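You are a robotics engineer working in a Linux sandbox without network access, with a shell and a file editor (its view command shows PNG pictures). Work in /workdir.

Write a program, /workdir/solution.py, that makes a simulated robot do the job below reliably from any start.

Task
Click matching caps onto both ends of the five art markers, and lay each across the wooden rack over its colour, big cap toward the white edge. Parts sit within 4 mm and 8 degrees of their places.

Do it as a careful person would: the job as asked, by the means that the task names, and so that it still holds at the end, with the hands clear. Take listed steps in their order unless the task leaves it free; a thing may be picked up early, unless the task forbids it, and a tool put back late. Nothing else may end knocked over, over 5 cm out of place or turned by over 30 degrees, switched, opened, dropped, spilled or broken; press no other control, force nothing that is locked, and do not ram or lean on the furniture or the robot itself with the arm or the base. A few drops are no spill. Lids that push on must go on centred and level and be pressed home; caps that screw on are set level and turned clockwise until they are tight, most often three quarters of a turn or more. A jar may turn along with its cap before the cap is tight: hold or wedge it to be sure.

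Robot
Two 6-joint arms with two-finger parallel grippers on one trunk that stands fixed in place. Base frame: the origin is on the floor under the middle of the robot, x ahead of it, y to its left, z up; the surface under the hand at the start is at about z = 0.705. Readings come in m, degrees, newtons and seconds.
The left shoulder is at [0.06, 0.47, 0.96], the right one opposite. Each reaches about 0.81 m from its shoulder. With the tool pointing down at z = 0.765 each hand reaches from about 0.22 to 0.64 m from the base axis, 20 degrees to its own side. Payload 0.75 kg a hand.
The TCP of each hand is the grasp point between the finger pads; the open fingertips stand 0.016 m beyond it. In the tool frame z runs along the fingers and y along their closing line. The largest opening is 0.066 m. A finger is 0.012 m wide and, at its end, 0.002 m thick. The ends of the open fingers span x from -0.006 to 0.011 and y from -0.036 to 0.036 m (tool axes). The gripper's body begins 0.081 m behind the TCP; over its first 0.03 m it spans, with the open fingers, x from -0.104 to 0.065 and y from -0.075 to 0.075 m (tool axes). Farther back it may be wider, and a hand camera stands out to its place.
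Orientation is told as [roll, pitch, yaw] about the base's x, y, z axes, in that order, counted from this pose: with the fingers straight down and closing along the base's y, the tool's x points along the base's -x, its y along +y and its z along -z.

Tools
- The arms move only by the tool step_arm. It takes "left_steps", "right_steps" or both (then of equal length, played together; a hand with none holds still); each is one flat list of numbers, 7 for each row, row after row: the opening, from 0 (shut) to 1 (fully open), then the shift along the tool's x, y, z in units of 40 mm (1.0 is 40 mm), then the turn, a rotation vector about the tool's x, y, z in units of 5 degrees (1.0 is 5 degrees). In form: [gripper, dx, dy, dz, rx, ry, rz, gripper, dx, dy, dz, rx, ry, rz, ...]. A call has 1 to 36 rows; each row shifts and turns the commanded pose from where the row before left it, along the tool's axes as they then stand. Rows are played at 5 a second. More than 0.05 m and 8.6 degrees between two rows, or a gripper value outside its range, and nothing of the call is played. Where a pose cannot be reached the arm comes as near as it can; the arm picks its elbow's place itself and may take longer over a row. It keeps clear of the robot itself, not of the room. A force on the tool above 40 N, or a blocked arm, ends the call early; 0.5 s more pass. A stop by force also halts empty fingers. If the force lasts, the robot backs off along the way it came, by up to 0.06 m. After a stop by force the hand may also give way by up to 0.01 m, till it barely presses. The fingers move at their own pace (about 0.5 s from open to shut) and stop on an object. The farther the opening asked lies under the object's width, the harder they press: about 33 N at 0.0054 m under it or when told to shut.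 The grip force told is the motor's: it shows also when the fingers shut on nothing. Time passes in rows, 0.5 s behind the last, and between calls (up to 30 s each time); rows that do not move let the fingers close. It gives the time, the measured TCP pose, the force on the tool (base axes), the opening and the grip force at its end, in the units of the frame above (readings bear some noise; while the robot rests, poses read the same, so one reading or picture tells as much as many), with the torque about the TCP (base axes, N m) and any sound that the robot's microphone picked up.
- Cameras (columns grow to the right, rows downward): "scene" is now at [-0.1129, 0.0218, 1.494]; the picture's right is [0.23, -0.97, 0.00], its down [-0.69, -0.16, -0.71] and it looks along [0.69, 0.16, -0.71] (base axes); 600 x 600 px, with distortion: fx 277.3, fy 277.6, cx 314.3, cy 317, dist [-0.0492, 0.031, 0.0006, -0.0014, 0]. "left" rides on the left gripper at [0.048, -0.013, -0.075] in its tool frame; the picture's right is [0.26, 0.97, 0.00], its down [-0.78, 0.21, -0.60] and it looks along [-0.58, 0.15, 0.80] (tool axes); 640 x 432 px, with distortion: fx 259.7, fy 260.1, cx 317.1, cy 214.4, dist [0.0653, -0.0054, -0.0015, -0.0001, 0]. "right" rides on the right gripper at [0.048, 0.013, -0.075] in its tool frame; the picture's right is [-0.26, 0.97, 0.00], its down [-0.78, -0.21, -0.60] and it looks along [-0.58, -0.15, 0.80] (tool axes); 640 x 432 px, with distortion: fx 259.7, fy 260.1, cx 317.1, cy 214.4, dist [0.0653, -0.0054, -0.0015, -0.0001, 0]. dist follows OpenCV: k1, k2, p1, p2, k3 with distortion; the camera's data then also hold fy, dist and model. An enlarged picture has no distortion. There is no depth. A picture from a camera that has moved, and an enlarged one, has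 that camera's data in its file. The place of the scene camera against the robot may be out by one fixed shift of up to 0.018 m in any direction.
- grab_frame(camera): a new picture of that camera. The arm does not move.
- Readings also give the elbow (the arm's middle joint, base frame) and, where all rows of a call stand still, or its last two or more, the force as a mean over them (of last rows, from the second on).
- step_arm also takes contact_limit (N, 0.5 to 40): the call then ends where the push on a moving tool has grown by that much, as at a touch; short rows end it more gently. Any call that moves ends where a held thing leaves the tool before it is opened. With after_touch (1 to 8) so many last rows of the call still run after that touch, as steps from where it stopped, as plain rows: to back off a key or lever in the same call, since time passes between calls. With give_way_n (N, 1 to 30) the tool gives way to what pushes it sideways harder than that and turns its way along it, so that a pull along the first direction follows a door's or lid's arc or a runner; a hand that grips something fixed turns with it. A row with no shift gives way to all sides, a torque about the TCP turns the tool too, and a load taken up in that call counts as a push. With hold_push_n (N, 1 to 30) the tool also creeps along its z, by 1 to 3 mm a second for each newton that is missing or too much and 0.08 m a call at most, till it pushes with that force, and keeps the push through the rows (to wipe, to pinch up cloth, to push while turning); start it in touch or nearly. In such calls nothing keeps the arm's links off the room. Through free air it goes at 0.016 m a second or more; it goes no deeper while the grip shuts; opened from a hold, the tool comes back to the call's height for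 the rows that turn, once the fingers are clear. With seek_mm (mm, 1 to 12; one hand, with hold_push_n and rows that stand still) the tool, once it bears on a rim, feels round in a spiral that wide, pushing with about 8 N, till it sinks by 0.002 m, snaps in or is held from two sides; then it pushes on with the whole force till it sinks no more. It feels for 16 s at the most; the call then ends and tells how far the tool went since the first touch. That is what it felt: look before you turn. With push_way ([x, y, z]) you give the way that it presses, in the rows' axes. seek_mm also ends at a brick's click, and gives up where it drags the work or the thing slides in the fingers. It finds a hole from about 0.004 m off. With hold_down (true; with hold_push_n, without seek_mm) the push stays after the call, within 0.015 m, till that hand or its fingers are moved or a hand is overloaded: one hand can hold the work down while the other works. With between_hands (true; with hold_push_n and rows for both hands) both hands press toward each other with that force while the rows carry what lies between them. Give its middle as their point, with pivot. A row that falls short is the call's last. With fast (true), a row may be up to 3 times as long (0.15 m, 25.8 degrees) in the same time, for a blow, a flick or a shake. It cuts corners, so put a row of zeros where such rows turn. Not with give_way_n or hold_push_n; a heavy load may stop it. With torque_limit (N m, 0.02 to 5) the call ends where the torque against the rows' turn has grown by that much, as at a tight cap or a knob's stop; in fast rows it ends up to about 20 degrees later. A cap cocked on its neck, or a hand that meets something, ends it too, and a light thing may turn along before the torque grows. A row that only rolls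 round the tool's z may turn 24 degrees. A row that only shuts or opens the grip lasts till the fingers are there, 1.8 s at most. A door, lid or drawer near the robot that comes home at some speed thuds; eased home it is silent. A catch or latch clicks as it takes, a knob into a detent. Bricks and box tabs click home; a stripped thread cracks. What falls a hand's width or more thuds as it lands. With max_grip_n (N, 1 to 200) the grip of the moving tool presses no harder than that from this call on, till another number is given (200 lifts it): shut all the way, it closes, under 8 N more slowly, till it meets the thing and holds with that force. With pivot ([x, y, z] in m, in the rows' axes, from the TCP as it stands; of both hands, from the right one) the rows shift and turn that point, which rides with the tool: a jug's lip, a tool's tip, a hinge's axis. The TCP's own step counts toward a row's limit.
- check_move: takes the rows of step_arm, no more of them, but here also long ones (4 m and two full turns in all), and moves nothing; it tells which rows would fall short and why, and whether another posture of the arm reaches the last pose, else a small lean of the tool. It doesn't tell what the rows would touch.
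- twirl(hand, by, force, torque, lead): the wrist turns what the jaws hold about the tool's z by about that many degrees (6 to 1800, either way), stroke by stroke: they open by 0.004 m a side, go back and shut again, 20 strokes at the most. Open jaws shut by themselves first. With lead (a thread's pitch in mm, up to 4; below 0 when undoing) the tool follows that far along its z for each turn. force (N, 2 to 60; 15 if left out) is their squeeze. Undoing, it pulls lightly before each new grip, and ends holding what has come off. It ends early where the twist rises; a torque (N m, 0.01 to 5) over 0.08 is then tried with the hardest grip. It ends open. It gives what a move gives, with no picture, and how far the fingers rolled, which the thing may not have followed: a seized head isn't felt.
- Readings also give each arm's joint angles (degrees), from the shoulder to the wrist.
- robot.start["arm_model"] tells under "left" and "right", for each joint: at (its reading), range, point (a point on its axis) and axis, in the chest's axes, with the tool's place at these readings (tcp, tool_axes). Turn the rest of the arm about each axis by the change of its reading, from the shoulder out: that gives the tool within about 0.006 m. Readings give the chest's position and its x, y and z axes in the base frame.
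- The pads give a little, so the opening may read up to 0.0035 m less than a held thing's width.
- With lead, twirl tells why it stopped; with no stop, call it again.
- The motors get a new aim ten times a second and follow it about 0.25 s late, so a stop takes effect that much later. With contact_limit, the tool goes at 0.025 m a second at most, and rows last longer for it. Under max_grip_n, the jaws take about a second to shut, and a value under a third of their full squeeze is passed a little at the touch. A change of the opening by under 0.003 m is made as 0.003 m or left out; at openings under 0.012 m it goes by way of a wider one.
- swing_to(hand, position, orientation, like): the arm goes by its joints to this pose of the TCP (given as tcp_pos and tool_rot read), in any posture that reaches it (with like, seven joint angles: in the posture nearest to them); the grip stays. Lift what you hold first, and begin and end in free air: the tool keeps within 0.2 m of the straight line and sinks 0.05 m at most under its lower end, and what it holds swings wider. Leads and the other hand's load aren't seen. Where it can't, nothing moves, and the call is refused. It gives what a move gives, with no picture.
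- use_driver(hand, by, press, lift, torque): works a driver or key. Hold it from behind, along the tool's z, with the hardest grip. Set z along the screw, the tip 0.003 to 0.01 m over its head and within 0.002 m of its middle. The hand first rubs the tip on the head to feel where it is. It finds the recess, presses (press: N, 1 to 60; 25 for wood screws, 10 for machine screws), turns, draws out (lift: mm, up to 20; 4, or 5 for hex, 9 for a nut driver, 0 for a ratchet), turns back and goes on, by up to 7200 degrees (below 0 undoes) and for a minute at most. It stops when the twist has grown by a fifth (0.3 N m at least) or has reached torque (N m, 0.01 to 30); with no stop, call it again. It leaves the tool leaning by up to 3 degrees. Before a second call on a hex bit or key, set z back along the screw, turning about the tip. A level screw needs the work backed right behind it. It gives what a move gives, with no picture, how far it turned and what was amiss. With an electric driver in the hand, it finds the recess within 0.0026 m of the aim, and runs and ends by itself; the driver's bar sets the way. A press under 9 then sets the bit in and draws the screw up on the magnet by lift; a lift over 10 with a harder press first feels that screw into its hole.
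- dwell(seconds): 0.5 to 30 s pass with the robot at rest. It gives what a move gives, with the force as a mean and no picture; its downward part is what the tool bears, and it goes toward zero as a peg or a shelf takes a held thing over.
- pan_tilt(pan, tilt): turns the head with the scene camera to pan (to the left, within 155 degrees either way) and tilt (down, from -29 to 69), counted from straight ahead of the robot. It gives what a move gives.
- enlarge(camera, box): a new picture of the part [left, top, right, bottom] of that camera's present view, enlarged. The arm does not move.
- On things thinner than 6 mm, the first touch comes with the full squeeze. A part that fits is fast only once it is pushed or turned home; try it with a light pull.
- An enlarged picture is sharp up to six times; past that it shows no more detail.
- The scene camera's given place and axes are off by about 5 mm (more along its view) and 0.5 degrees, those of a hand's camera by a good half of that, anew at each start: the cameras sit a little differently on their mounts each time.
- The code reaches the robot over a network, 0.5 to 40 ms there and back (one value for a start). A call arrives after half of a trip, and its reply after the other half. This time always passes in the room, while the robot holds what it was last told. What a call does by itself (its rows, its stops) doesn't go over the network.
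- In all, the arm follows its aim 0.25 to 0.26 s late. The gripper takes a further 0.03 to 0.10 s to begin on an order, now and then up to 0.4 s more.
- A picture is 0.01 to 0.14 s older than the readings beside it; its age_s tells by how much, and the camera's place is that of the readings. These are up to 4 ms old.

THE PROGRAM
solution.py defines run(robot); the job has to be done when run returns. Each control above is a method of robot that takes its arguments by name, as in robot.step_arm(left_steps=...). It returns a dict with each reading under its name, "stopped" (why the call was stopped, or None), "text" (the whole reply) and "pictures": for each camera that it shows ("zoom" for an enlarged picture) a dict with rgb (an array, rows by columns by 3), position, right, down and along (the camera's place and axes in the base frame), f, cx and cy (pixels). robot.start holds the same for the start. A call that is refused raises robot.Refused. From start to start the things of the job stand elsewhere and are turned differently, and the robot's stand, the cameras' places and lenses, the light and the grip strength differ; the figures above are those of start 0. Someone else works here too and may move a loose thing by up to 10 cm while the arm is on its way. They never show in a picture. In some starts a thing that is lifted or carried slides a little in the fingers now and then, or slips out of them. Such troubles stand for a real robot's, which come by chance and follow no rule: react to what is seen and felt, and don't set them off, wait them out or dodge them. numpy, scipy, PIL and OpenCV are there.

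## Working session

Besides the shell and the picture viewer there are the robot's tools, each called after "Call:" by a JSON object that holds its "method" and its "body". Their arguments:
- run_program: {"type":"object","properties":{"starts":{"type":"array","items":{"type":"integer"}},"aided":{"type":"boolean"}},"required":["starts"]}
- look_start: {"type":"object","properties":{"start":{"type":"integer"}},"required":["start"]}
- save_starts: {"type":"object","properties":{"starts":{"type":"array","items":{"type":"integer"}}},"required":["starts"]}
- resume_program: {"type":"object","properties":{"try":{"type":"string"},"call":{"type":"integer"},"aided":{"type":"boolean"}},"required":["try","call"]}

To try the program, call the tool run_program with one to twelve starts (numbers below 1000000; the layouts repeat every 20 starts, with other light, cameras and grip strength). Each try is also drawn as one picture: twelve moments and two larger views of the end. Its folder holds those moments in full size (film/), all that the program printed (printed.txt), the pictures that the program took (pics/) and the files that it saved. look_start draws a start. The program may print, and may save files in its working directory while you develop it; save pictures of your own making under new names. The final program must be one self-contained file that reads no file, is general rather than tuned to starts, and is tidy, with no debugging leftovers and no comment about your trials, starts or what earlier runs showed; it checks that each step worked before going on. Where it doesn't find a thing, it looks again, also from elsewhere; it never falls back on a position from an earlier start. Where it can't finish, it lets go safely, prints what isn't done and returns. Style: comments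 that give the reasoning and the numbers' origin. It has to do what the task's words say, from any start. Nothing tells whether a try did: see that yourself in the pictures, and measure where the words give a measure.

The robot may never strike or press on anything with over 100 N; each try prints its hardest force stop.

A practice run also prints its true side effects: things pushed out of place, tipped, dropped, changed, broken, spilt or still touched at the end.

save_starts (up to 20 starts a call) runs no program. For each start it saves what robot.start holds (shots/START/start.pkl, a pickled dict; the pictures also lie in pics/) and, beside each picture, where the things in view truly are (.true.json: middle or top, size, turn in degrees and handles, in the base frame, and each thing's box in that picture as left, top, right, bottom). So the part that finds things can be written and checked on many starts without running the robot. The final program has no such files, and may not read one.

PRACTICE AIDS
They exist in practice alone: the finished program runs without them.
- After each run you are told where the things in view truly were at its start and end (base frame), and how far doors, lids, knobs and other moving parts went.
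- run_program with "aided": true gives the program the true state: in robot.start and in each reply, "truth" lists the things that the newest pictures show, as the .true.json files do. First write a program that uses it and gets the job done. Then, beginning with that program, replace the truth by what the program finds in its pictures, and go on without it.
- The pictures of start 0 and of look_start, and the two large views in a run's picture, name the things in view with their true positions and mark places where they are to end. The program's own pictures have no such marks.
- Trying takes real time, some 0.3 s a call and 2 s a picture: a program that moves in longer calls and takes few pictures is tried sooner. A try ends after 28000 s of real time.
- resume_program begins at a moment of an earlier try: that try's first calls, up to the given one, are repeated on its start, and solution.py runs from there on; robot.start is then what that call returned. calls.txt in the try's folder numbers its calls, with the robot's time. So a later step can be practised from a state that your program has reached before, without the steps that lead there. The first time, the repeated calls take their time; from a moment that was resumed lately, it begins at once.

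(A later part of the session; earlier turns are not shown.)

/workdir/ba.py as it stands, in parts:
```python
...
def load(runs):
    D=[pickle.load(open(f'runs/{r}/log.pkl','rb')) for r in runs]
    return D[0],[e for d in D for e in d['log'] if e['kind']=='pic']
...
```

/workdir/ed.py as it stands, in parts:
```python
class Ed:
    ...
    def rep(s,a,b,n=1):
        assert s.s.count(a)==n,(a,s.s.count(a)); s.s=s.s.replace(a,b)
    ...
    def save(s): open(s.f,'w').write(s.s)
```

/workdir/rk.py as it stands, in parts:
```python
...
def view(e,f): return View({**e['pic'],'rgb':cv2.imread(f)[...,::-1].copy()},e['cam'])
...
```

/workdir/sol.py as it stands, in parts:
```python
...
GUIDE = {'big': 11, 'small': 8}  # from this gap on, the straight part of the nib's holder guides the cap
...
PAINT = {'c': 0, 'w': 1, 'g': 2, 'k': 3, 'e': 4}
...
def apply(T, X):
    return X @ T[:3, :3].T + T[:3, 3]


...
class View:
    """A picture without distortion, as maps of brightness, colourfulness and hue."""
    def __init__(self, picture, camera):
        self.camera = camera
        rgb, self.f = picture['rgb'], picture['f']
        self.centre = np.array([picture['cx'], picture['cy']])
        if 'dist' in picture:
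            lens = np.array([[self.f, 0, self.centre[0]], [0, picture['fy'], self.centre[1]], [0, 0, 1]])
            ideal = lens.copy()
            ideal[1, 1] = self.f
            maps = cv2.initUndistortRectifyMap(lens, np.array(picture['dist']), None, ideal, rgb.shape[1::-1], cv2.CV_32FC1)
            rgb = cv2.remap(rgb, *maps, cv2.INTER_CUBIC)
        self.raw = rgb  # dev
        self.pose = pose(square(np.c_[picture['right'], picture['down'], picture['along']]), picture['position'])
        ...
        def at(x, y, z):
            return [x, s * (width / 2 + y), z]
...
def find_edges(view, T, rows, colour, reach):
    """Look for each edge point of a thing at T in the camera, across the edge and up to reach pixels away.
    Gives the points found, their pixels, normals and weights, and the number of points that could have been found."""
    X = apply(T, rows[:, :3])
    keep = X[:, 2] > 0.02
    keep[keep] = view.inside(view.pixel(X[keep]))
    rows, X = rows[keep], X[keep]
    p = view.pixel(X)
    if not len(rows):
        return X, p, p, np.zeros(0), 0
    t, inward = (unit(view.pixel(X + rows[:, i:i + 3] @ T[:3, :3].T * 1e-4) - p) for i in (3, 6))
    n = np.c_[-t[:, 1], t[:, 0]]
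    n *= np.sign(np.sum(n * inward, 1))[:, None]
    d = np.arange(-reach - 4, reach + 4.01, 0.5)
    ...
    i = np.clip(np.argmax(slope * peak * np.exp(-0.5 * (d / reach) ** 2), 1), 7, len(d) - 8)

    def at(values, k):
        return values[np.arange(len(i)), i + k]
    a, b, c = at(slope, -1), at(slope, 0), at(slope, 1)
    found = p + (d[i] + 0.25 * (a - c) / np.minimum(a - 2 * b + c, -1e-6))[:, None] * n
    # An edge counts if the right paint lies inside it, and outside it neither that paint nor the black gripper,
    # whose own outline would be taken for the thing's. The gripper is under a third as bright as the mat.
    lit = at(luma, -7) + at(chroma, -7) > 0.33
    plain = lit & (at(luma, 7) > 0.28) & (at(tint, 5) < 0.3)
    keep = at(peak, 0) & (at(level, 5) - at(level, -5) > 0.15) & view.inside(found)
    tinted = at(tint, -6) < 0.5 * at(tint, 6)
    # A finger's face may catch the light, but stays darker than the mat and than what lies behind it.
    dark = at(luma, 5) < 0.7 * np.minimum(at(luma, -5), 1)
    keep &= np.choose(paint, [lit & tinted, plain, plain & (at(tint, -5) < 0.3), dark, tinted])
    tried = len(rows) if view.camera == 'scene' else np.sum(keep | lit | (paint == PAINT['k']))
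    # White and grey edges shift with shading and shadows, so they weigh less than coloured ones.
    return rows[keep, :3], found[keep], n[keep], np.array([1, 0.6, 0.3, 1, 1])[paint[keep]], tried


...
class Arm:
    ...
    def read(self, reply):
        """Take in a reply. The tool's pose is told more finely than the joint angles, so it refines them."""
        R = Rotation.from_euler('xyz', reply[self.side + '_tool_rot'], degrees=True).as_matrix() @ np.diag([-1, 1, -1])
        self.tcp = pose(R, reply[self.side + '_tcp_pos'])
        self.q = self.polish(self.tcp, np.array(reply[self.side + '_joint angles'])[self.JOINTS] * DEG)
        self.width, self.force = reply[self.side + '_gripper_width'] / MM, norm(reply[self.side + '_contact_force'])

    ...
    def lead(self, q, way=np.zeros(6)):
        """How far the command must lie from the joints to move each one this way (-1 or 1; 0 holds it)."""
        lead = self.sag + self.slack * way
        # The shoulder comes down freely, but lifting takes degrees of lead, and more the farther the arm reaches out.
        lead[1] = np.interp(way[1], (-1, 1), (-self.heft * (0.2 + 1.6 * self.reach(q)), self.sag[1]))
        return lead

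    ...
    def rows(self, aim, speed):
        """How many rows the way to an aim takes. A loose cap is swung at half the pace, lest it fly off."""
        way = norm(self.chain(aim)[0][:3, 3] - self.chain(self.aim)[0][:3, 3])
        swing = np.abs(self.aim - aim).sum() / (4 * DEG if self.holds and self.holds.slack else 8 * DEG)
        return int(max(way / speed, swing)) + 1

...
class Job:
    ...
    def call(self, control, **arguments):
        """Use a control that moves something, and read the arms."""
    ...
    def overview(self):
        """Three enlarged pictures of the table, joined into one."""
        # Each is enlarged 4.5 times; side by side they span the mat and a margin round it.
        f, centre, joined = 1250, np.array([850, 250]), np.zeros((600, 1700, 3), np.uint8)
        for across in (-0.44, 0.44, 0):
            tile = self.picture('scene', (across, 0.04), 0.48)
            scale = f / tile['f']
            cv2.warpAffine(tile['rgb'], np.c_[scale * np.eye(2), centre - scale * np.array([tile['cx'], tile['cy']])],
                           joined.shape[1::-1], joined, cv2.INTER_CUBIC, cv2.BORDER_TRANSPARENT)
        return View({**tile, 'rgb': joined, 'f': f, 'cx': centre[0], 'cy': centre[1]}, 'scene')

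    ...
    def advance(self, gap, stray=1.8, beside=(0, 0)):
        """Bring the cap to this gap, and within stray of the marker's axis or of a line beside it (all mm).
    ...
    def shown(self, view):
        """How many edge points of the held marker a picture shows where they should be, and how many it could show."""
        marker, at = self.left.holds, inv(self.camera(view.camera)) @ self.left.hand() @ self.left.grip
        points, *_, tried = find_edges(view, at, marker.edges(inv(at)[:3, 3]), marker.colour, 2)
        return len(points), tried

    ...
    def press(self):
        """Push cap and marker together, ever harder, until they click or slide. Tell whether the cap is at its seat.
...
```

```bash
cd /workdir && cp sol.py old/sol_e22.py && cat ed.py && cat fb.py && cat stub.py && cat stub_slack.py && cat build.py && cat lg.sh && ls runs 2>/dev/null | tail -5; ls | head -120
```

```text
class Ed:
    def __init__(s,f='sol.py'): s.f=f; s.s=open(f).read()
    def rep(s,a,b,n=1):
        assert s.s.count(a)==n,(a,s.s.count(a)); s.s=s.s.replace(a,b)
    def cut(s,a,b,new):
        i=s.s.index(a); j=s.s.index(b,i) if b else len(s.s); s.s=s.s[:i]+new+s.s[j:]
    def save(s): open(s.f,'w').write(s.s)
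# first look on the stored pictures of all runs: margin of the true match over the best false one
import sys,time,re
from dbg import *
from multiprocessing import Pool
import importlib
def truth(lay):
    f=[f for f in glob.glob('shots/*/pics/*scene*.true.json')+glob.glob('shots/*/*scene*.true.json') if int(f.split('/')[1])%20==lay]
    out={}
    for g in f:
        d=json.load(open(g)); d=d if isinstance(d,list) else next(v for v in d.values() if isinstance(v,list))
        out.update({t['name']:t for t in d})
    return out
def tiles(run):
    F=sorted(glob.glob(f'runs/{run}/pics/*zoom.png'),key=lambda f:int(f.split('/')[-1].split('_')[0]))[:3]
    return [load_pic(f) for f in F]
def case(run):
    j=object.__new__(Job); j.arms=[]; j.rack=Thing('rack',None); j.markers=[Thing('marker',c) for c in HUE]; j.caps={(k,c):Thing(k,c) for k in END for c in HUE}
    T=tiles(run); j.picture=lambda *a:T.append(T.pop(0)) or T[-1]; j.call=lambda *a,**k:None; rec={}
    sol.trace=lambda k,*a: rec.setdefault(str(a[1]),[]).append(a[2]) if k=='locate' else None
    j.first_look(); j.make_room=lambda *a:None; mat=j.mat
    tr=truth(int(run.split('start')[1])%20); off={}
    for t in j.markers+list(j.caps.values()):
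        n=f'{t.colour} art marker' if t.kind=='marker' else f'{t.kind} {t.colour} art marker cap'
        if n in tr and t.seen: off[str(t)]=t.pose[:2,3]-tr[n]['centre'][:2]
    med=np.median([v for k,v in off.items() if 'cap' in k],0)
    bad=[k for k,v in off.items() if norm(v-med)>0.03]+[str(t)+' unseen' for t in j.loose() if not t.seen]
    return run,bad,{k:sorted(v[0],reverse=True) for k,v in rec.items()}
if __name__=='__main__':
    runs={}
    for d in sorted(glob.glob('runs/0*')):
        r=d.split('/')[1]
        if r>='030' and os.path.exists(d+'/calls.txt') and [l.split()[3] for l in open(d+'/calls.txt')][:6]==['swing_to']*2+['pan_tilt']+['enlarge']*3 and len(glob.glob(d+'/pics/00[4-9]_zoom.png'))>2: runs[r if r in('046_start608',) else r.split('_')[1]]=r
    with Pool(2) as p: res=p.map(case,list(runs.values()))
    pickle.dump(res,open(f'tmp/fb{sys.argv[1]}.pkl','wb'))
    print(len(res),'bad',[(r,b) for r,b,_ in res if b])
    for kind in('big','small','marker','rack'):
        rows=[(v[0],v[1] if len(v)>1 else 0,r,k) for r,b,sc in res for k,v in sc.items() if kind in k]
        a=np.array([x[:2] for x in rows]); print(kind,'best',np.percentile(a[:,0],[0,1,5,50]),'second',np.percentile(a[:,1],[50,95,99,100]),'margin',np.percentile(a[:,0]-a[:,1],[0,1,5,50]))
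import sys; sys.path.insert(0,'/workdir')
from dbg import *
def run(robot):
    d=Dbg(); j=Job(robot)
    try:
        j.begin()
        ck=d.check
        def check(job):
            ck(job)
            if d.n>1500: raise Done
        d.check=check
        j.work(); print('todo',[str(m) for m in j.todo()],[(str(m),m.slack) for m in j.markers if m.slack])
    except Done: print('CAPPED')
    finally: d.save(j)
import sys; sys.path.insert(0,'/workdir')
from dbg import *
def run(robot):
    d=Dbg(); j=Job(robot); full=sol.FORCES; press=Job.press
    soft={'red':('big','small'),'yellow':('big',),'green':('small',),'blue':('big','small'),'purple':('big',)}
    def weak(self):
        cap=self.right.holds
        sol.FORCES=np.array([3,6,9,12.]) if cap.kind in soft[cap.colour] else full
        try: return press(self)
        finally: sol.FORCES=full
    Job.press=weak
    try:
        j.begin()
        ck=d.check
        def check(job):
            ck(job)
            if d.n>1700: raise Done
        d.check=check
        j.work(); print('todo',[str(m) for m in j.todo()],[(str(m),m.slack) for m in j.markers if m.slack])
    except Done: print('CAPPED')
    finally: d.save(j)
"""Writes solution.py: sol.py without its trace lines."""
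import re,sys
s=open('sol.py').read()
s=s.replace("def trace(*a, **k):\n    pass\n\n\n","")
s=''.join(l for l in s.splitlines(True) if not l.strip().startswith('trace(') and not l.rstrip().endswith('# dev'))
assert 'trace(' not in s.replace('np.trace(','')
compile(s,'solution.py','exec')
open(sys.argv[1] if len(sys.argv)>1 else 'solution.py','w').write(s)
#!/bin/bash
# lg.sh run from to [all]
f=runs/$1/out.txt; pat='\] (advance|obs|press|mouth|same|settle|watch|CHECK|fingers|meet|level)'; [ -n "$4" ] && pat="$4"
awk -v a=${2:-0} -v b=${3:-99999} '{n=substr($1,2,length($1)-2)+0; if(n>=a&&n<=b)print}' $f | grep -v -E "$pat" | sed -e 's/  */ /g' -e 's/\[ /[/g' | cut -c1-${W:-200}
046_start607
046_start608
046_start609
047_start600
047_start608
__pycache__
a.txt
armerr.pkl
b.txt
ba.py
build.py
c1.py
c2.py
c3.py
c4.py
cf.py
cmp.py
cs.py
dbg.py
dev.py
ds.py
e1.py
e10.py
e11.py
e12.py
e13.py
e14.py
e15.py
e16.py
e17.py
e18.py
e2.py
e21.py
e22.py
e3.py
e4.py
e5.py
e6.py
e7.py
e8.py
e9.py
ed.py
ev.py
exp1.py
exp13.py
fb.py
fb2.py
fg.py
fg2.py
fg3.py
fing.py
fr.npy
fr.py
fr2.py
gq.py
lc.py
lg.sh
lq.py
lw.py
lw2.py
m.png
m2.png
mkres.py
mont.py
mouth.pkl
mt.py
mt2.py
old
pb.py
pc.py
pics
pl2.py
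plot.py
pq.py
pq2.py
ps.py
pt.py
q0.txt
q12.txt
q5.txt
q7.txt
r105.py
r608.py
reach.py
rk.py
rr.py
rs.py
runs
same.py
sc.py
sd.py
shots
sol.py
solution.py
st.py
st2.py
start0
stub.py
stub_cap.py
stub_fault.py
stub_miss.py
stub_slack.py
sv.py
sv2.py
sv3.py
t1.py
t2.py
t3.py
tab.py
tj.py
tk.py
tm.py
tmp
tp.py
tq.py
ts.py
tt.py
tv.py
vis.py
wds.py
ws
ws.py
wst.py
wsum.py
wt.py
```

```bash
cd /workdir && cat > e23.py <<'E'
import shutil; shutil.copy('old/sol_e22.py','sol.py')
from ed import Ed
e=Ed()
# 1: overview has no gripper in it, and things lie wholly inside it
e.rep('''    """A picture without distortion, as maps of brightness, colourfulness and hue."""
    def __init__(self, picture, camera):
        self.camera = camera
''','''    """A picture without distortion, as maps of brightness, colourfulness and hue.
    An overview shows each thing whole, with no gripper in front of it."""
    def __init__(self, picture, camera, overview=False):
        self.camera, self.overview = camera, overview
''')
e.rep("""'cy': centre[1]}, 'scene')""","""'cy': centre[1]}, 'scene', True)""")
e.rep('''    X = apply(T, rows[:, :3])
    keep = X[:, 2] > 0.02
''','''    X, total = apply(T, rows[:, :3]), len(rows)
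    keep = X[:, 2] > 0.02
''')
e.rep('''    lit = at(luma, -7) + at(chroma, -7) > 0.33
''','''    lit = (at(luma, -7) + at(chroma, -7) > 0.33) | view.overview
''')
e.rep('''    tried = len(rows) if view.camera == 'scene' else np.sum(keep | lit | (paint == PAINT['k']))
''','''    tried = total if view.overview else np.sum(keep | lit | (paint == PAINT['k']) | (view.camera == 'scene'))
''')
e.save()
E
python3 fb.py base 2>&1 | tail -8; python3 e23.py && python3 fb.py e23 2>&1 | tail -8
```

```text
33 bad [('046_start608', ['big red cap'])]
big best [0.67 0.68 0.69 0.92] second [0.39 0.51 0.72 0.77] margin [0.   0.18 0.28 0.53]
small best [0.63 0.68 0.77 0.97] second [0.26 0.52 0.78 1.  ] margin [0.   0.17 0.39 0.71]
marker best [0.57 0.59 0.61 0.82] second [0.6  0.64 0.65 0.67] margin [0.13 0.14 0.17 0.23]
rack best [0.58 0.61 0.71 0.82] second [0.   0.77 0.85 0.87] margin [0.   0.   0.   0.81]
33 bad []
big best [0.81 0.81 0.87 0.96] second [0.36 0.46 0.72 0.77] margin [0.23 0.25 0.44 0.6 ]
small best [0.78 0.79 0.83 1.  ] second [0.24 0.5  0.54 0.56] margin [0.33 0.39 0.48 0.74]
marker best [0.62 0.64 0.67 0.84] second [0.61 0.64 0.65 0.67] margin [0.14 0.15 0.17 0.23]
rack best [0.58 0.62 0.76 0.86] second [0.   0.85 0.88 0.88] margin [0.   0.   0.   0.86]
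```

```bash
cd /workdir && python3 - <<'E'
import pickle
res=pickle.load(open('tmp/fbe23.pkl','rb'))
for r,b,sc in res:
    for k,v in sc.items():
        if 'cap' in k and len(v)>1 and v[1]>0.52: print(r,k,[round(x,2) for x in v])
E
cat fb2.py
```

```text
044_start409 big green cap [np.float64(0.92), np.float64(0.54), np.float64(0.41)]
044_start409 big purple cap [np.float64(1.0), np.float64(0.77), np.float64(0.37)]
043_start510 small red cap [np.float64(1.0), np.float64(0.52), np.float64(0.4), np.float64(0.04)]
042_start511 small red cap [np.float64(1.0), np.float64(0.54), np.float64(0.44), np.float64(0.04)]
044_start512 big red cap [np.float64(0.92), np.float64(0.55), np.float64(0.36), np.float64(0.32)]
045_start611 small red cap [np.float64(1.0), np.float64(0.56), np.float64(0.44), np.float64(0.13)]
045_start612 big red cap [np.float64(0.96), np.float64(0.69), np.float64(0.33), np.float64(0.33)]
045_start612 small red cap [np.float64(1.0), np.float64(0.52), np.float64(0.44), np.float64(0.23)]
045_start616 small red cap [np.float64(1.0), np.float64(0.54), np.float64(0.37), np.float64(0.07)]
046_start609 big purple cap [np.float64(1.0), np.float64(0.77), np.float64(0.29)]
from fb import *
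res=pickle.load(open('tmp/fba.pkl','rb'))
rows=sorted((v[0]-(v[1] if len(v)>1 else 0),r,k,np.round(v,2)) for r,b,sc in res for k,v in sc.items() if 'cap' in k)
for r in rows[:12]: print(r)
run='046_start608'
j=object.__new__(Job); T=tiles(run); j.picture=lambda *a:T.append(T.pop(0)) or T[-1]
v=j.overview(); plan=Plan(v,v.pose); t=Thing('big','red'); ims=[]
for at in plan.guesses(t):
    sh,at=t.match(v,v.pose,at,(10,5,3),t.play); M=inv(v.pose)@at; rows=t.edges(inv(M)[:3,3]); f=find_edges(v,M,rows,'red',3)
    c=v.pixel(M[:3,3]).round().astype(int); print(round(sh,2),at[:3,3],c)
    im=cv2.resize(cv2.getRectSubPix(v.raw[...,::-1].copy(),(91,91),tuple(map(float,c))),None,fx=5,fy=5,interpolation=cv2.INTER_CUBIC); im=np.clip(im*1.5,0,255).astype(np.uint8)
    for p in v.pixel(apply(M,rows[:,:3])): cv2.circle(im,tuple(((p-c+45.5)*5).astype(int)),2,(255,255,0),-1)
    for p in f[1]: cv2.circle(im,tuple(((p-c+45.5)*5).astype(int)),2,(0,255,255),-1)
    ims.append(im)
cv2.imwrite('m.png',np.hstack(ims))
```

```bash
cd /workdir && grep -l "farther than" runs/*/printed.txt runs/*/out.txt 2>/dev/null; cat runs/04[4-7]*/printed.txt | grep -v -E "^\[|done$" | sed -e 's/[0-9.-]\+/N/g' | cut -c1-140 | sort | uniq -c | sort -rn | head -30
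```

```text
runs/046_start608/printed.txt
runs/047_start608/printed.txt
runs/047_start608/out.txt
     22 left hand out of reach, approached as far as the arm can: looking again
     11 row N steps farther than a row can; nothing moved: looking again
      8 the small red cap is not where it was: looking again
      5 todo [] []
      3 out of reach: looking again
      2 the small red cap is out of reach: looking again
      1 todo ['red marker'] []
      1 the small red cap cannot be seen well enough: looking again
      1 the big red cap is not where it was: looking again
      1 the big red cap has not gone on: looking again
      1 red marker: not done: its small cap is not on, it is not in its place on the rack
```

```bash
cd /workdir && grep -c "out of reach, appro" runs/04[3-7]*/printed.txt | grep -v ":0"; cat >> e23.py <<'E'
e=Ed()
e.rep('''            # 12 N overcome the arms' friction. A cap that is still 4 mm off by then has caught on something, and
            # hands that close in by 3.5 mm more without a click are sliding along the parts.
            if seated is None and force >= 12:
''','''            # It takes 12 N, at times 18, to overcome the arms' friction. A cap that is still 4 mm off by then has caught
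            # on something, and hands that close in by 3.5 mm more without a click are sliding along the parts.
            if seated is None and force >= (12 if self.gap < 2 else 18):
''')
e.rep('''                return False
        return True

    def draw_off''','''                return False
        # One more step takes out the tilt that the last pictures have shown.
        self.advance(GUIDE[kind] - 1)
        return True

    def draw_off''')
e.cut('''            reply = self.call('step_arm', **{arm.side + '_steps': r[i:i + 36]''','''        for arm in self.arms:
            # The thinnest part''','''            if stop := self.play({arm: r[i:i + 36] for arm, r in rows.items()}):
                break
''')
e.rep('''    def drive(self, *legs''','''    def play(self, rows):
        """Play {arm: rows}. If they don't get to their end, tell why, and take the aims back to where the arms are."""
        try:
            reply = self.call('step_arm', **{arm.side + '_steps': r.ravel().tolist() for arm, r in rows.items()})
            halt, fault = reply['stopped'], '; '.join(key for key in reply if 'out of reach' in key)
        except self.robot.Refused as refusal:
            halt, fault = None, str(refusal)
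        if halt or fault:
            for arm in rows:
                arm.aim = arm.q + arm.lead(arm.q) * (not halt)
        return halt or fault

    def drive(self, *legs''')
e.save()
E
python3 e23.py && diff old/sol_e22.py sol.py | head -120
python3 - <<'E'
s=open('/workdir/stub_slack.py').read()
s=s.replace("        try: return press(self)\n","        try: return press(self)\n        except TypeError: return True\n")
open('/workdir/stub_slack.py','w').write(s)
E
```

```text
runs/046_start608/printed.txt:15
runs/047_start608/printed.txt:7
175,177c175,178
<     """A picture without distortion, as maps of brightness, colourfulness and hue."""
<     def __init__(self, picture, camera):
<         self.camera = camera
---
>     """A picture without distortion, as maps of brightness, colourfulness and hue.
>     An overview shows each thing whole, with no gripper in front of it."""
>     def __init__(self, picture, camera, overview=False):
>         self.camera, self.overview = camera, overview
315c316
<     X = apply(T, rows[:, :3])
---
>     X, total = apply(T, rows[:, :3]), len(rows)
342c343
<     lit = at(luma, -7) + at(chroma, -7) > 0.33
---
>     lit = (at(luma, -7) + at(chroma, -7) > 0.33) | view.overview
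349c350
<     tried = len(rows) if view.camera == 'scene' else np.sum(keep | lit | (paint == PAINT['k']))
---
>     tried = total if view.overview else np.sum(keep | lit | (paint == PAINT['k']) | (view.camera == 'scene'))
843a845,856
>     def play(self, rows):
>         """Play {arm: rows}. If they don't get to their end, tell why, and take the aims back to where the arms are."""
>         try:
>             reply = self.call('step_arm', **{arm.side + '_steps': r.ravel().tolist() for arm, r in rows.items()})
>             halt, fault = reply['stopped'], '; '.join(key for key in reply if 'out of reach' in key)
>         except self.robot.Refused as refusal:
>             halt, fault = None, str(refusal)
>         if halt or fault:
>             for arm in rows:
>                 arm.aim = arm.q + arm.lead(arm.q) * (not halt)
>         return halt or fault
> 
859,863c872
<             reply = self.call('step_arm', **{arm.side + '_steps': r[i:i + 36].ravel().tolist() for arm, r in rows.items()})
<             stop = reply['stopped'] or '; '.join(key for key in reply if 'out of reach' in key)
<             if stop:
<                 for arm in paths:
<                     arm.aim = arm.q + arm.lead(arm.q) * (not reply['stopped'])
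---
>             if stop := self.play({arm: r[i:i + 36] for arm, r in rows.items()}):
1018c1027
<         return View({**tile, 'rgb': joined, 'f': f, 'cx': centre[0], 'cy': centre[1]}, 'scene')
---
>         return View({**tile, 'rgb': joined, 'f': f, 'cx': centre[0], 'cy': centre[1]}, 'scene', True)
1568a1578,1579
>         # One more step takes out the tilt that the last pictures have shown.
>         self.advance(GUIDE[kind] - 1)
1590,1592c1601,1603
<             # 12 N overcome the arms' friction. A cap that is still 4 mm off by then has caught on something, and
<             # hands that close in by 3.5 mm more without a click are sliding along the parts.
<             if seated is None and force >= 12:
---
>             # It takes 12 N, at times 18, to overcome the arms' friction. A cap that is still 4 mm off by then has caught
>             # on something, and hands that close in by 3.5 mm more without a click are sliding along the parts.
>             if seated is None and force >= (12 if self.gap < 2 else 18):
```

```bash
cd /workdir && cp sol.py old/sol_e23.py && cp stub_slack.py solution.py
```

```text
(no output)
```

Call:
{"method": "run_program", "body": {"starts": [608,515,516,510], "aided": true}}

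```text
start 608: the program ran to its end; ended at 2624 s after 1326 calls; force stops 0; side effects: none; picture: runs/048_start608/film.png
truly, at the start (base frame, m): wooden marker rack middle [0.523, 0.006, 0.726], turned -41.0 degrees; red art marker middle [0.472, 0.245, 0.721], turned 101.0 degrees; yellow art marker middle [0.381, 0.24, 0.721], turned 110.0 degrees; green art marker middle [0.32, 0.225, 0.721], turned 102.0 degrees; blue art marker middle [0.529, 0.23, 0.721], turned 108.0 degrees; purple art marker middle [0.427, 0.22, 0.721], turned 106.0 degrees; big red art marker cap middle [0.42, -0.133, 0.722], turned 112.0 degrees; small red art marker cap middle [0.36, -0.241, 0.721], turned 106.0 degrees; big yellow art marker cap middle [0.314, -0.138, 0.722], turned 102.0 degrees; small yellow art marker cap middle [0.518, -0.245, 0.721], turned 83.0 degrees; big green art marker cap middle [0.522, -0.138, 0.722], turned 115.0 degrees; small green art marker cap middle [0.417, -0.25, 0.721], turned 87.0 degrees; big blue art marker cap middle [0.372, -0.153, 0.722], turned 120.0 degrees; small blue art marker cap middle [0.463, -0.235, 0.721], turned 101.0 degrees; big purple art marker cap middle [0.465, -0.148, 0.722], turned 98.0 degrees; small purple art marker cap middle [0.316, -0.247, 0.721], turned 91.0 degrees
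truly, at the end (base frame, m): wooden marker rack middle [0.524, 0.006, 0.726], turned -41.0 degrees; red art marker middle [0.572, 0.049, 0.738], turned -131.0 degrees; yellow art marker middle [0.553, 0.024, 0.738], turned 49.0 degrees; green art marker middle [0.53, 0.001, 0.738], turned 49.0 degrees; blue art marker middle [0.51, -0.023, 0.738], turned 52.0 degrees; purple art marker middle [0.488, -0.047, 0.738], turned 51.0 degrees; big red art marker cap middle [0.609, 0.018, 0.738], turned 49.0 degrees; small red art marker cap middle [0.516, 0.098, 0.738], turned -131.0 degrees; big yellow art marker cap middle [0.589, -0.008, 0.738], turned 49.0 degrees; small yellow art marker cap middle [0.496, 0.073, 0.738], turned -131.0 degrees; big green art marker cap middle [0.566, -0.03, 0.738], turned 49.0 degrees; small green art marker cap middle [0.473, 0.051, 0.738], turned -131.0 degrees; big blue art marker cap middle [0.546, -0.055, 0.738], turned 49.0 degrees; small blue art marker cap middle [0.453, 0.026, 0.738], turned -131.0 degrees; big purple art marker cap middle [0.524, -0.078, 0.738], turned 49.0 degrees; small purple art marker cap middle [0.431, 0.002, 0.738], turned -131.0 degrees
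the purple marker cannot be put on the rack with this grasp: looking again
the yellow marker cannot be put on the rack with this grasp: looking again
todo [] []

start 515: the program ran to its end; ended at 2781 s after 1497 calls; force stops 0; side effects: none; picture: runs/048_start515/film.png
truly, at the start (base frame, m): wooden marker rack middle [0.459, 0.076, 0.726], turned -1.0 degrees; red art marker middle [0.572, 0.295, 0.721], turned 79.0 degrees; yellow art marker middle [0.481, 0.29, 0.721], turned 88.0 degrees; green art marker middle [0.42, 0.275, 0.721], turned 80.0 degrees; blue art marker middle [0.629, 0.28, 0.721], turned 86.0 degrees; purple art marker middle [0.527, 0.27, 0.721], turned 84.0 degrees; big red art marker cap middle [0.52, -0.083, 0.722], turned 85.0 degrees; small red art marker cap middle [0.46, -0.191, 0.721], turned 104.0 degrees; big yellow art marker cap middle [0.414, -0.088, 0.722], turned 74.0 degrees; small yellow art marker cap middle [0.618, -0.195, 0.721], turned 81.0 degrees; big green art marker cap middle [0.622, -0.088, 0.722], turned 88.0 degrees; small green art marker cap middle [0.517, -0.2, 0.721], turned 85.0 degrees; big blue art marker cap middle [0.472, -0.103, 0.722], turned 94.0 degrees; small blue art marker cap middle [0.563, -0.185, 0.721], turned 99.0 degrees; big purple art marker cap middle [0.565, -0.098, 0.722], turned 70.0 degrees; small purple art marker cap middle [0.416, -0.197, 0.721], turned 89.0 degrees
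truly, at the end (base frame, m): wooden marker rack middle [0.46, 0.076, 0.726], turned -2.0 degrees; red art marker middle [0.416, 0.297, 0.722], turned 46.0 degrees; yellow art marker middle [0.467, 0.108, 0.738], turned -92.0 degrees; green art marker middle [0.467, 0.076, 0.738], turned 131.0 degrees; blue art marker middle [0.451, -0.016, 0.744], turned 158.0 degrees; purple art marker middle [0.465, 0.012, 0.738], turned -92.0 degrees; big red art marker cap middle [0.416, 0.346, 0.722], turned 179.0 degrees; small red art marker cap middle [0.416, 0.22, 0.721], turned 0.0 degrees; big yellow art marker cap middle [0.515, 0.107, 0.738], turned 88.0 degrees; small yellow art marker cap middle [0.392, 0.11, 0.738], turned -92.0 degrees; big green art marker cap middle [0.515, 0.075, 0.738], turned 88.0 degrees; small green art marker cap middle [0.392, 0.078, 0.738], turned -92.0 degrees; big blue art marker cap middle [0.479, 0.024, 0.757], turned -28.0 degrees; small blue art marker cap middle [0.409, -0.076, 0.724], turned -20.0 degrees; big purple art marker cap middle [0.513, 0.011, 0.738], turned -92.0 degrees; small purple art marker cap middle [0.39, 0.014, 0.738], turned -92.0 degrees
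the purple marker cannot be put on the rack with this grasp: looking again
there is no room to stand the blue marker up: looking again
there is no room to stand the blue marker up: looking again
there is no room to stand the red marker up: looking again
there is no room to stand the red marker up: looking again
the small blue cap is not where it was: looking again
the small blue cap is nowhere to be seen: looking again
there is no room to stand the red marker up: looking again
there is no room to stand the red marker up: looking again
there is no room to stand the red marker up: looking again
the blue marker is not where it was: looking again
there is no room to stand the red marker up: looking again
todo ['red marker', 'blue marker'] [('red marker', {'big', 'small'}), ('blue marker', {'big'})]

start 516: the program ran to its end; ended at 2376 s after 1265 calls; force stops 0; side effects: none; picture: runs/048_start516/film.png
truly, at the start (base frame, m): wooden marker rack middle [0.32, -0.049, 0.726], turned 146.0 degrees; red art marker middle [0.422, 0.145, 0.721], turned 80.0 degrees; yellow art marker middle [0.331, 0.14, 0.721], turned 90.0 degrees; green art marker middle [0.27, 0.125, 0.721], turned 82.0 degrees; blue art marker middle [0.479, 0.13, 0.721], turned 88.0 degrees; purple art marker middle [0.377, 0.12, 0.721], turned 86.0 degrees; big red art marker cap middle [0.37, -0.233, 0.722], turned 87.0 degrees; small red art marker cap middle [0.31, -0.341, 0.721], turned 104.0 degrees; big yellow art marker cap middle [0.264, -0.238, 0.722], turned 76.0 degrees; small yellow art marker cap middle [0.468, -0.345, 0.721], turned 81.0 degrees; big green art marker cap middle [0.473, -0.238, 0.722], turned 90.0 degrees; small green art marker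 cap middle [0.367, -0.35, 0.721], turned 85.0 degrees; big blue art marker cap middle [0.322, -0.252, 0.722], turned 97.0 degrees; small blue art marker cap middle [0.413, -0.335, 0.721], turned 99.0 degrees; big purple art marker cap middle [0.415, -0.248, 0.722], turned 72.0 degrees; small purple art marker cap middle [0.266, -0.347, 0.721], turned 89.0 degrees
truly, at the end (base frame, m): wooden marker rack middle [0.317, -0.109, 0.726], turned 146.0 degrees; red art marker middle [0.276, -0.159, 0.738], turned -34.0 degrees; yellow art marker middle [0.293, -0.132, 0.738], turned -14.0 degrees; green art marker middle [0.312, -0.106, 0.738], turned -25.0 degrees; blue art marker middle [0.329, -0.079, 0.738], turned 56.0 degrees; purple art marker middle [0.347, -0.052, 0.738], turned 56.0 degrees; big red art marker cap middle [0.236, -0.132, 0.738], turned -124.0 degrees; small red art marker cap middle [0.338, -0.2, 0.738], turned 56.0 degrees; big yellow art marker cap middle [0.253, -0.105, 0.738], turned -124.0 degrees; small yellow art marker cap middle [0.355, -0.173, 0.738], turned 56.0 degrees; big green art marker cap middle [0.272, -0.079, 0.738], turned -124.0 degrees; small green art marker cap middle [0.374, -0.147, 0.738], turned 56.0 degrees; big blue art marker cap middle [0.29, -0.052, 0.738], turned -124.0 degrees; small blue art marker cap middle [0.392, -0.121, 0.738], turned 56.0 degrees; big purple art marker cap middle [0.307, -0.025, 0.738], turned -124.0 degrees; small purple art marker cap middle [0.409, -0.094, 0.738], turned 56.0 degrees
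the red marker cannot be put on the rack with this grasp: looking again
the yellow marker cannot be put on the rack with this grasp: looking again
the green marker cannot be put on the rack with this grasp: looking again
the blue marker cannot be put on the rack with this grasp: looking again
todo [] []

start 510: the program ran to its end; ended at 2676 s after 1432 calls; force stops 0; side effects: art red is still touched; picture: runs/048_start510/film.png
truly, at the start (base frame, m): wooden marker rack middle [0.407, 0.012, 0.726], turned 0.0 degrees; red art marker middle [0.522, 0.195, 0.721], turned 78.0 degrees; yellow art marker middle [0.431, 0.19, 0.721], turned 88.0 degrees; green art marker middle [0.37, 0.175, 0.721], turned 79.0 degrees; blue art marker middle [0.579, 0.18, 0.721], turned 86.0 degrees; purple art marker middle [0.477, 0.17, 0.721], turned 83.0 degrees; big red art marker cap middle [0.47, -0.183, 0.722], turned 85.0 degrees; small red art marker cap middle [0.41, -0.291, 0.721], turned 104.0 degrees; big yellow art marker cap middle [0.364, -0.188, 0.722], turned 73.0 degrees; small yellow art marker cap middle [0.568, -0.295, 0.721], turned 81.0 degrees; big green art marker cap middle [0.573, -0.188, 0.722], turned 88.0 degrees; small green art marker cap middle [0.467, -0.3, 0.721], turned 85.0 degrees; big blue art marker cap middle [0.422, -0.202, 0.722], turned 94.0 degrees; small blue art marker cap middle [0.513, -0.285, 0.721], turned 99.0 degrees; big purple art marker cap middle [0.515, -0.198, 0.722], turned 69.0 degrees; small purple art marker cap middle [0.366, -0.297, 0.721], turned 89.0 degrees
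truly, at the end (base frame, m): wooden marker rack middle [0.409, 0.014, 0.726], turned 1.0 degrees; red art marker middle [0.401, 0.214, 0.793], turned 53.0 degrees; yellow art marker middle [0.415, 0.046, 0.738], turned -89.0 degrees; green art marker middle [0.417, 0.014, 0.738], turned -89.0 degrees; blue art marker middle [0.349, -0.145, 0.722], turned -57.0 degrees; purple art marker middle [0.417, -0.05, 0.738], turned 91.0 degrees; big red art marker cap middle [0.425, 0.257, 0.793], turned 148.0 degrees; small red art marker cap middle [0.363, 0.148, 0.792], turned -31.0 degrees; big yellow art marker cap middle [0.463, 0.047, 0.738], turned 91.0 degrees; small yellow art marker cap middle [0.34, 0.045, 0.738], turned -89.0 degrees; big green art marker cap middle [0.465, 0.015, 0.738], turned 91.0 degrees; small green art marker cap middle [0.342, 0.013, 0.738], turned -89.0 degrees; big blue art marker cap middle [0.391, -0.12, 0.722], turned 120.0 degrees; small blue art marker cap middle [0.281, -0.187, 0.72], turned -58.0 degrees; big purple art marker cap middle [0.465, -0.049, 0.738], turned -89.0 degrees; small purple art marker cap middle [0.342, -0.051, 0.738], turned -89.0 degrees
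the purple marker cannot be put on the rack with this grasp: looking again
there is no room to stand the blue marker up: looking again
there is no room to stand the blue marker up: looking again
there is no room to stand the red marker up: looking again
there is no room to stand the red marker up: looking again
there is no room to stand the blue marker up: looking again
there is no room to stand the blue marker up: looking again
there is no room to stand the blue marker up: looking again
there is no room to stand the red marker up: looking again
there is no room to stand the red marker up: looking again
there is no room to stand the red marker up: looking again
there is no room to stand the red marker up: looking again
todo ['red marker', 'blue marker'] [('red marker', {'small', 'big'}), ('blue marker', {'small'})]
```

```bash
cd /workdir && for r in 048_start515 048_start510 048_start608 048_start516; do echo == $r; grep -E "raising|squeeze|lay_down|level_way|clicked|looking again" runs/$r/out.txt | sed -e 's/  */ /g' | cut -c1-220 | head -70; done
```

```text
== 048_start515
[87] clicked big purple cap 0 0.3
[92] level_way 42 2
[106] level_way 45 6
[143] clicked small purple cap 1 -0.2
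[148] lay_down purple marker 204 0.9212055145420046 0.0 (array([0.53, 0.31, 0.72]), array([0., 1.]))
[150] level_way 42 4
[173] squeeze purple marker small 0.0 0.0
[183] raising 102 3.1 (array([ 0.42, -0.03, 0.79]), array([-0.32, -0.56]), np.float64(29.999999999999996), array([ 15., -90.]))
[183] level_way 44 6
[233] lay_down purple marker 203 26.008969680193246 5.0 (array([0.53, 0.31, 0.72]), array([-0., -1.]))
[250] PRINT the purple marker cannot be put on the rack with this grasp: looking again
[346] clicked big blue cap 0 1.0
[351] level_way 43 2
[365] level_way 44 7
[401] clicked small blue cap 0 1.0
[406] lay_down blue marker 274 1.025030320808292 0.0 (array([0.53, 0.31, 0.72]), array([0., 1.]))
[409] level_way 44 4
[432] squeeze blue marker big 0.11111111111111113 -5.0
[447] raising 80 inf (array([ 0.42, -0.19, 0.79]), array([-0. , -0.98]), np.float64(-29.999999999999996), array([15., 90.]))
[447] PRINT there is no room to stand the blue marker up: looking again
[447] level_way 26 1
[454] lay_down blue marker 273 0.7093943874288808 -5.0 (array([0.53, 0.31, 0.72]), array([0., 1.]))
[454] level_way 27 1
[471] squeeze blue marker big 0.11111111111111113 -5.0
[486] raising 80 inf (array([ 0.42, -0.19, 0.79]), array([-0. , -0.98]), np.float64(-29.999999999999996), array([15., 90.]))
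[486] PRINT there is no room to stand the blue marker up: looking again
[486] level_way 27 1
[493] lay_down blue marker 273 0.7075991738469806 -5.0 (array([0.53, 0.31, 0.72]), array([0., 1.]))
[493] level_way 27 1
[579] clicked big green cap 1 -2.1
[627] clicked small green cap 0 1.5
[632] lay_down green marker 333 0.5515841459610236 0.0 (array([0.42, 0.29, 0.72]), array([0., 1.]))
[634] level_way 42 4
[654] squeeze green marker big 0.0 0.0
[664] raising 144 3.0 (array([ 0.42, -0.03, 0.79]), array([-0.32, -0.56]), np.float64(-29.999999999999996), array([ 15., -90.]))
[664] level_way 45 2
[783] clicked big yellow cap 0 0.9
[788] level_way 45 2
[802] level_way 44 8
[844] clicked small yellow cap 1 -1.1
[849] lay_down yellow marker 405 0.5647366403176359 0.0 (array([0.42, 0.29, 0.72]), array([0., 1.]))
[852] level_way 44 4
[872] squeeze yellow marker small 0.0 0.0
[882] raising 168 2.0 (array([ 0.42, -0.05, 0.79]), array([-0.32, -0.56]), np.float64(29.999999999999996), array([ 15., -90.]))
[882] level_way 49 5
[1011] clicked big red cap 0 0.8
[1016] level_way 42 2
[1030] level_way 45 8
[1068] clicked small red cap 0 0.8
[1073] lay_down red marker 645 0.5669346143988694 0.0 (array([0.42, 0.29, 0.72]), array([0., 1.]))
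[1075] level_way 44 4
[1095] squeeze red marker big 0.0 0.0
[1105] raising 185 inf (array([ 0.42, -0.19, 0.79]), array([-0. , -0.98]), np.float64(-29.999999999999996), array([15., 90.]))
[1105] PRINT there is no room to stand the red marker up: looking again
[1105] level_way 10 1
[1112] lay_down red marker 574 0.10698534531099865 0.0 (array([0.42, 0.29, 0.72]), array([0., 1.]))
[1112] level_way 12 1
[1129] squeeze red marker big 0.0 0.0
[1139] raising 185 inf (array([ 0.42, -0.19, 0.79]), array([-0. , -0.98]), np.float64(-29.999999999999996), array([15., 90.]))
[1139] PRINT there is no room to stand the red marker up: looking again
[1139] level_way 10 1
[1146] lay_down red marker 649 0.10675757111775337 0.0 (array([0.42, 0.29, 0.72]), array([0., 1.]))
[1146] level_way 13 1
[1183] lay_down small blue cap 1886 8.814709854842835 20.0 (array([ 0.42, -0.05, 0.72]), array([-0.5 , -0.87]))
[1225] level_way 56 5
[1235] PRINT the small blue cap is not where it was: looking again
[1261] lay_down blue marker 812 0.2500034777015701 0.0 (array([0.5 , 0.27, 0.72]), array([ 0.5 , -0.87]))
[1261] level_way 32 2
[1280] PRINT the small blue cap is nowhere to be seen: looking again
[1285] squeeze red marker big 0.0 0.0
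== 048_start510
[82] clicked big purple cap 0 0.4
[87] level_way 43 2
[101] level_way 43 8
[142] clicked small purple cap 1 1.0
[147] lay_down purple marker 229 0.8455384786120729 0.0 (array([0.47, 0.21, 0.72]), array([0., 1.]))
[149] level_way 45 4
[170] squeeze purple marker small 0.0 0.0
[181] raising 187 2.3 (array([ 0.36, -0.09, 0.79]), array([-0.32, -0.56]), np.float64(29.999999999999996), array([ 15., -90.]))
[181] level_way 55 5
[229] lay_down purple marker 229 15.433706878720798 25.0 (array([ 0.45, -0.09, 0.72]), array([-1., 0.]))
[249] PRINT the purple marker cannot be put on the rack with this grasp: looking again
[343] clicked big blue cap 0 0.3
[348] level_way 46 2
[365] level_way 45 7
[402] clicked small blue cap 0 1.1
[407] lay_down blue marker 310 1.1125911264403263 0.0 (array([0.47, 0.21, 0.72]), array([0., 1.]))
[409] level_way 41 3
[431] squeeze blue marker big 0.2133206016718157 -5.0
[447] raising 113 74.6 (array([ 0.36, -0.09, 0.79]), array([-0.85, -0.49]), np.float64(-29.999999999999996), array([ 15., -90.]))
[447] PRINT there is no room to stand the blue marker up: looking again
[447] level_way 24 1
[454] lay_down blue marker 310 1.078020965882887 -5.0 (array([0.47, 0.21, 0.72]), array([0., 1.]))
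[454] level_way 25 1
[474] squeeze blue marker big 0.23326998008119817 -5.0
[490] raising 110 74.6 (array([ 0.36, -0.09, 0.79]), array([-0.85, -0.49]), np.float64(-29.999999999999996), array([ 15., -90.]))
[490] PRINT there is no room to stand the blue marker up: looking again
[490] level_way 24 1
[497] lay_down blue marker 310 1.090414067150875 -5.0 (array([0.47, 0.21, 0.72]), array([0., 1.]))
[497] level_way 25 1
[577] clicked big green cap 1 0.6
[624] clicked small green cap 0 0.7
[629] lay_down green marker 362 0.5964208146714474 0.0 (array([0.36, 0.21, 0.72]), array([0., 1.]))
[631] level_way 44 3
[650] squeeze green marker big 0.0 0.0
[660] raising 213 2.2 (array([ 0.36, -0.09, 0.79]), array([-0.32, -0.56]), np.float64(-29.999999999999996), array([ 15., -90.]))
[660] level_way 54 2
[783] clicked big yellow cap 0 0.1
[788] level_way 44 2
[803] level_way 44 8
[845] clicked small yellow cap 1 -1.8
[850] lay_down yellow marker 420 0.5311950240312786 0.0 (array([0.39, 0.21, 0.72]), array([0.5 , 0.87]))
[852] level_way 44 4
[872] squeeze yellow marker small 0.0 0.0
[882] raising 213 2.2 (array([ 0.36, -0.09, 0.79]), array([-0.32, -0.56]), np.float64(29.999999999999996), array([ 15., -90.]))
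[882] level_way 55 4
[1004] clicked big red cap 0 2.9
[1009] level_way 43 2
[1024] level_way 45 8
[1062] clicked small red cap 0 -0.2
[1067] lay_down red marker 687 0.5327280309772999 0.0 (array([0.39, 0.21, 0.72]), array([0.5 , 0.87]))
[1069] level_way 44 4
[1090] squeeze red marker big 0.0 0.0
[1100] raising 219 60.3 (array([0.39, 0.15, 0.79]), array([-0.85, -0.49]), np.float64(-29.999999999999996), array([30., 90.]))
[1100] PRINT there is no room to stand the red marker up: looking again
[1100] level_way 11 1
[1107] lay_down red marker 687 0.10238293318189438 0.0 (array([0.39, 0.21, 0.72]), array([0.5 , 0.87]))
[1107] level_way 10 1
[1125] squeeze red marker big 0.0 0.0
[1135] raising 225 62.3 (array([0.39, 0.15, 0.79]), array([-0.85, -0.49]), np.float64(-29.999999999999996), array([30., 90.]))
[1135] PRINT there is no room to stand the red marker up: looking again
[1135] level_way 11 1
[1142] lay_down red marker 687 0.10277636555709424 0.0 (array([0.39, 0.21, 0.72]), array([0.5 , 0.87]))
[1142] level_way 11 1
[1160] squeeze blue marker big 0.2309139588050873 -5.0
[1176] raising 207 74.5 (array([ 0.36, -0.09, 0.79]), array([-0.85, -0.49]), np.float64(-29.999999999999996), array([ 15., -90.]))
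[1176] PRINT there is no room to stand the blue marker up: looking again
[1176] level_way 26 1
[1183] lay_down blue marker 811 0.1435508289167678 0.0 (array([0.45, 0.21, 0.72]), array([0.5 , 0.87]))
[1183] level_way 39 1
[1202] squeeze blue marker big 0.0 0.0
== 048_start608
[86] clicked big purple cap 0 0.5
[91] level_way 36 2
[107] level_way 45 6
[145] clicked small purple cap 1 -0.3
[150] lay_down purple marker 296 0.3556339613876606 0.0 (array([0.4 , 0.1 , 0.72]), array([-0.5 , -0.87]))
[152] level_way 42 3
[174] squeeze purple marker small 0.12249508414790786 5.0
[190] raising 623 1.0 (array([ 0.31, -0.04, 0.79]), array([ 0. , -0.64]), np.float64(0.0), array([ 15., -90.]))
[190] level_way 45 2
[237] lay_down purple marker 296 0.8915023412054764 0.0 (array([0.31, 0.02, 0.72]), array([0., 1.]))
[253] PRINT the purple marker cannot be put on the rack with this grasp: looking again
[355] clicked big blue cap 0 0.0
[360] level_way 48 2
[374] level_way 45 16
[421] clicked small blue cap 0 0.5
[426] lay_down blue marker 359 0.552844294473412 0.0 (array([0.37, 0.08, 0.72]), array([0.87, 0.5 ]))
[428] level_way 43 4
[452] squeeze blue marker big 0.0 0.0
[463] raising 441 2.2 (array([0.34, 0.1 , 0.79]), array([-0.49, -0.85]), np.float64(0.0), array([30., 90.]))
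[463] level_way 38 1
[586] clicked big green cap 1 -1.2
[639] clicked small green cap 0 0.7
[644] lay_down green marker 446 0.35706739844079965 0.0 (array([0.31, 0.14, 0.72]), array([0., 1.]))
[646] level_way 44 3
[667] squeeze green marker big 0.0 0.0
[677] raising 664 1.0 (array([ 0.31, -0.04, 0.79]), array([-0.32, -0.56]), np.float64(0.0), array([ 15., -90.]))
[677] level_way 46 2
[796] clicked big red cap 0 0.5
[801] level_way 48 2
[817] level_way 45 16
[863] clicked small red cap 0 0.3
[868] lay_down red marker 709 0.3610832676872266 0.0 (array([0.31, 0.14, 0.72]), array([0., 1.]))
[870] level_way 44 3
[891] squeeze red marker big 0.0 0.0
[901] raising 574 2.2 (array([0.34, 0.08, 0.79]), array([-0.49, -0.85]), np.float64(0.0), array([ 30., -90.]))
[901] level_way 35 1
[1045] clicked big yellow cap 0 0.5
[1050] level_way 48 2
[1066] level_way 45 16
[1115] clicked small yellow cap 1 -0.3
[1120] lay_down yellow marker 1057 0.37063142569430574 0.0 (array([0.31, 0.14, 0.72]), array([0., 1.]))
[1122] level_way 44 3
[1143] squeeze yellow marker small 0.0 0.0
[1154] raising 725 1.0 (array([ 0.31, -0.04, 0.79]), array([ 0. , -0.64]), np.float64(0.0), array([ 15., -90.]))
[1154] level_way 45 6
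[1213] lay_down yellow marker 1057 0.9087364026100906 0.0 (array([0.31, 0.02, 0.72]), array([0., 1.]))
[1232] PRINT the yellow marker cannot be put on the rack with this grasp: looking again
== 048_start516
[82] clicked big red cap 0 4.0
[87] level_way 43 2
[101] level_way 45 10
[143] clicked small red cap 0 -0.0
[148] lay_down red marker 192 0.744903564967758 0.0 (array([0.43, 0.15, 0.72]), array([0., 1.]))
[150] level_way 57 5
[173] squeeze red marker big 0.20748363361912311 -5.0
[184] raising 371 6.8 (array([0.46, 0.03, 0.79]), array([-0.49, -0.85]), np.float64(-29.999999999999996), array([ 30., -90.]))
[184] level_way 33 1
[231] lay_down red marker 193 3.0825814165938477 0.0 (array([ 0.43, -0.03, 0.72]), array([-0., -1.]))
[247] PRINT the red marker cannot be put on the rack with this grasp: looking again
[338] clicked big yellow cap 0 0.4
[343] level_way 46 2
[358] level_way 42 8
[398] clicked small yellow cap 1 -0.5
[403] lay_down yellow marker 195 0.41289124285139356 0.0 (array([0.32, 0.11, 0.72]), array([0., 1.]))
[405] level_way 44 4
[425] squeeze yellow marker small 0.0 0.0
[436] raising 620 1.0 (array([ 0.27, -0.03, 0.79]), array([-0.32, -0.56]), np.float64(0.0), array([ 15., -90.]))
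[436] level_way 46 6
[485] lay_down yellow marker 195 0.6885997492650102 0.0 (array([ 0.41, -0.01, 0.72]), array([-0.87, 0.5 ]))
[502] PRINT the yellow marker cannot be put on the rack with this grasp: looking again
[595] clicked big green cap 1 -0.8
[646] clicked small green cap 0 0.4
[651] lay_down green marker 302 0.4044243545753795 0.0 (array([0.32, 0.11, 0.72]), array([0., 1.]))
[653] level_way 44 4
[673] squeeze green marker big 0.0 0.0
[685] raising 706 1.0 (array([ 0.27, -0.03, 0.79]), array([-0.32, -0.56]), np.float64(0.0), array([ 15., -90.]))
[685] level_way 45 3
[729] lay_down green marker 302 0.6573876471181248 0.0 (array([ 0.41, -0.01, 0.72]), array([ 0.87, -0.5 ]))
[748] PRINT the green marker cannot be put on the rack with this grasp: looking again
[839] clicked big blue cap 0 0.4
[844] level_way 47 2
[858] level_way 45 8
[896] clicked small blue cap 0 0.6
[901] lay_down blue marker 426 0.40464997153123283 0.0 (array([0.32, 0.11, 0.72]), array([0., 1.]))
[903] level_way 43 5
[927] squeeze blue marker big 0.0 0.0
[941] raising 520 3.7 (array([0.35, 0.09, 0.79]), array([-0.49, -0.85]), np.float64(0.0), array([30., 90.]))
[941] level_way 27 1
[985] lay_down blue marker 426 0.6206605664639149 0.0 (array([0.38, 0.01, 0.72]), array([ 0.87, -0.5 ]))
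[1003] PRINT the blue marker cannot be put on the rack with this grasp: looking again
[1104] clicked small purple cap 1 -1.0
[1156] clicked big purple cap 0 -0.0
[1161] lay_down purple marker 879 0.30350838786631396 0.0 (array([0.32, 0.11, 0.72]), array([ 0.87, -0.5 ]))
[1163] level_way 41 3
[1182] squeeze purple marker small 0.0 0.0
[1198] raising 773 1.0 (array([0.27, 0.01, 0.79]), array([-0.56, -0.32]), np.float64(0.0), array([ 15., -90.]))
[1198] level_way 42 4
```

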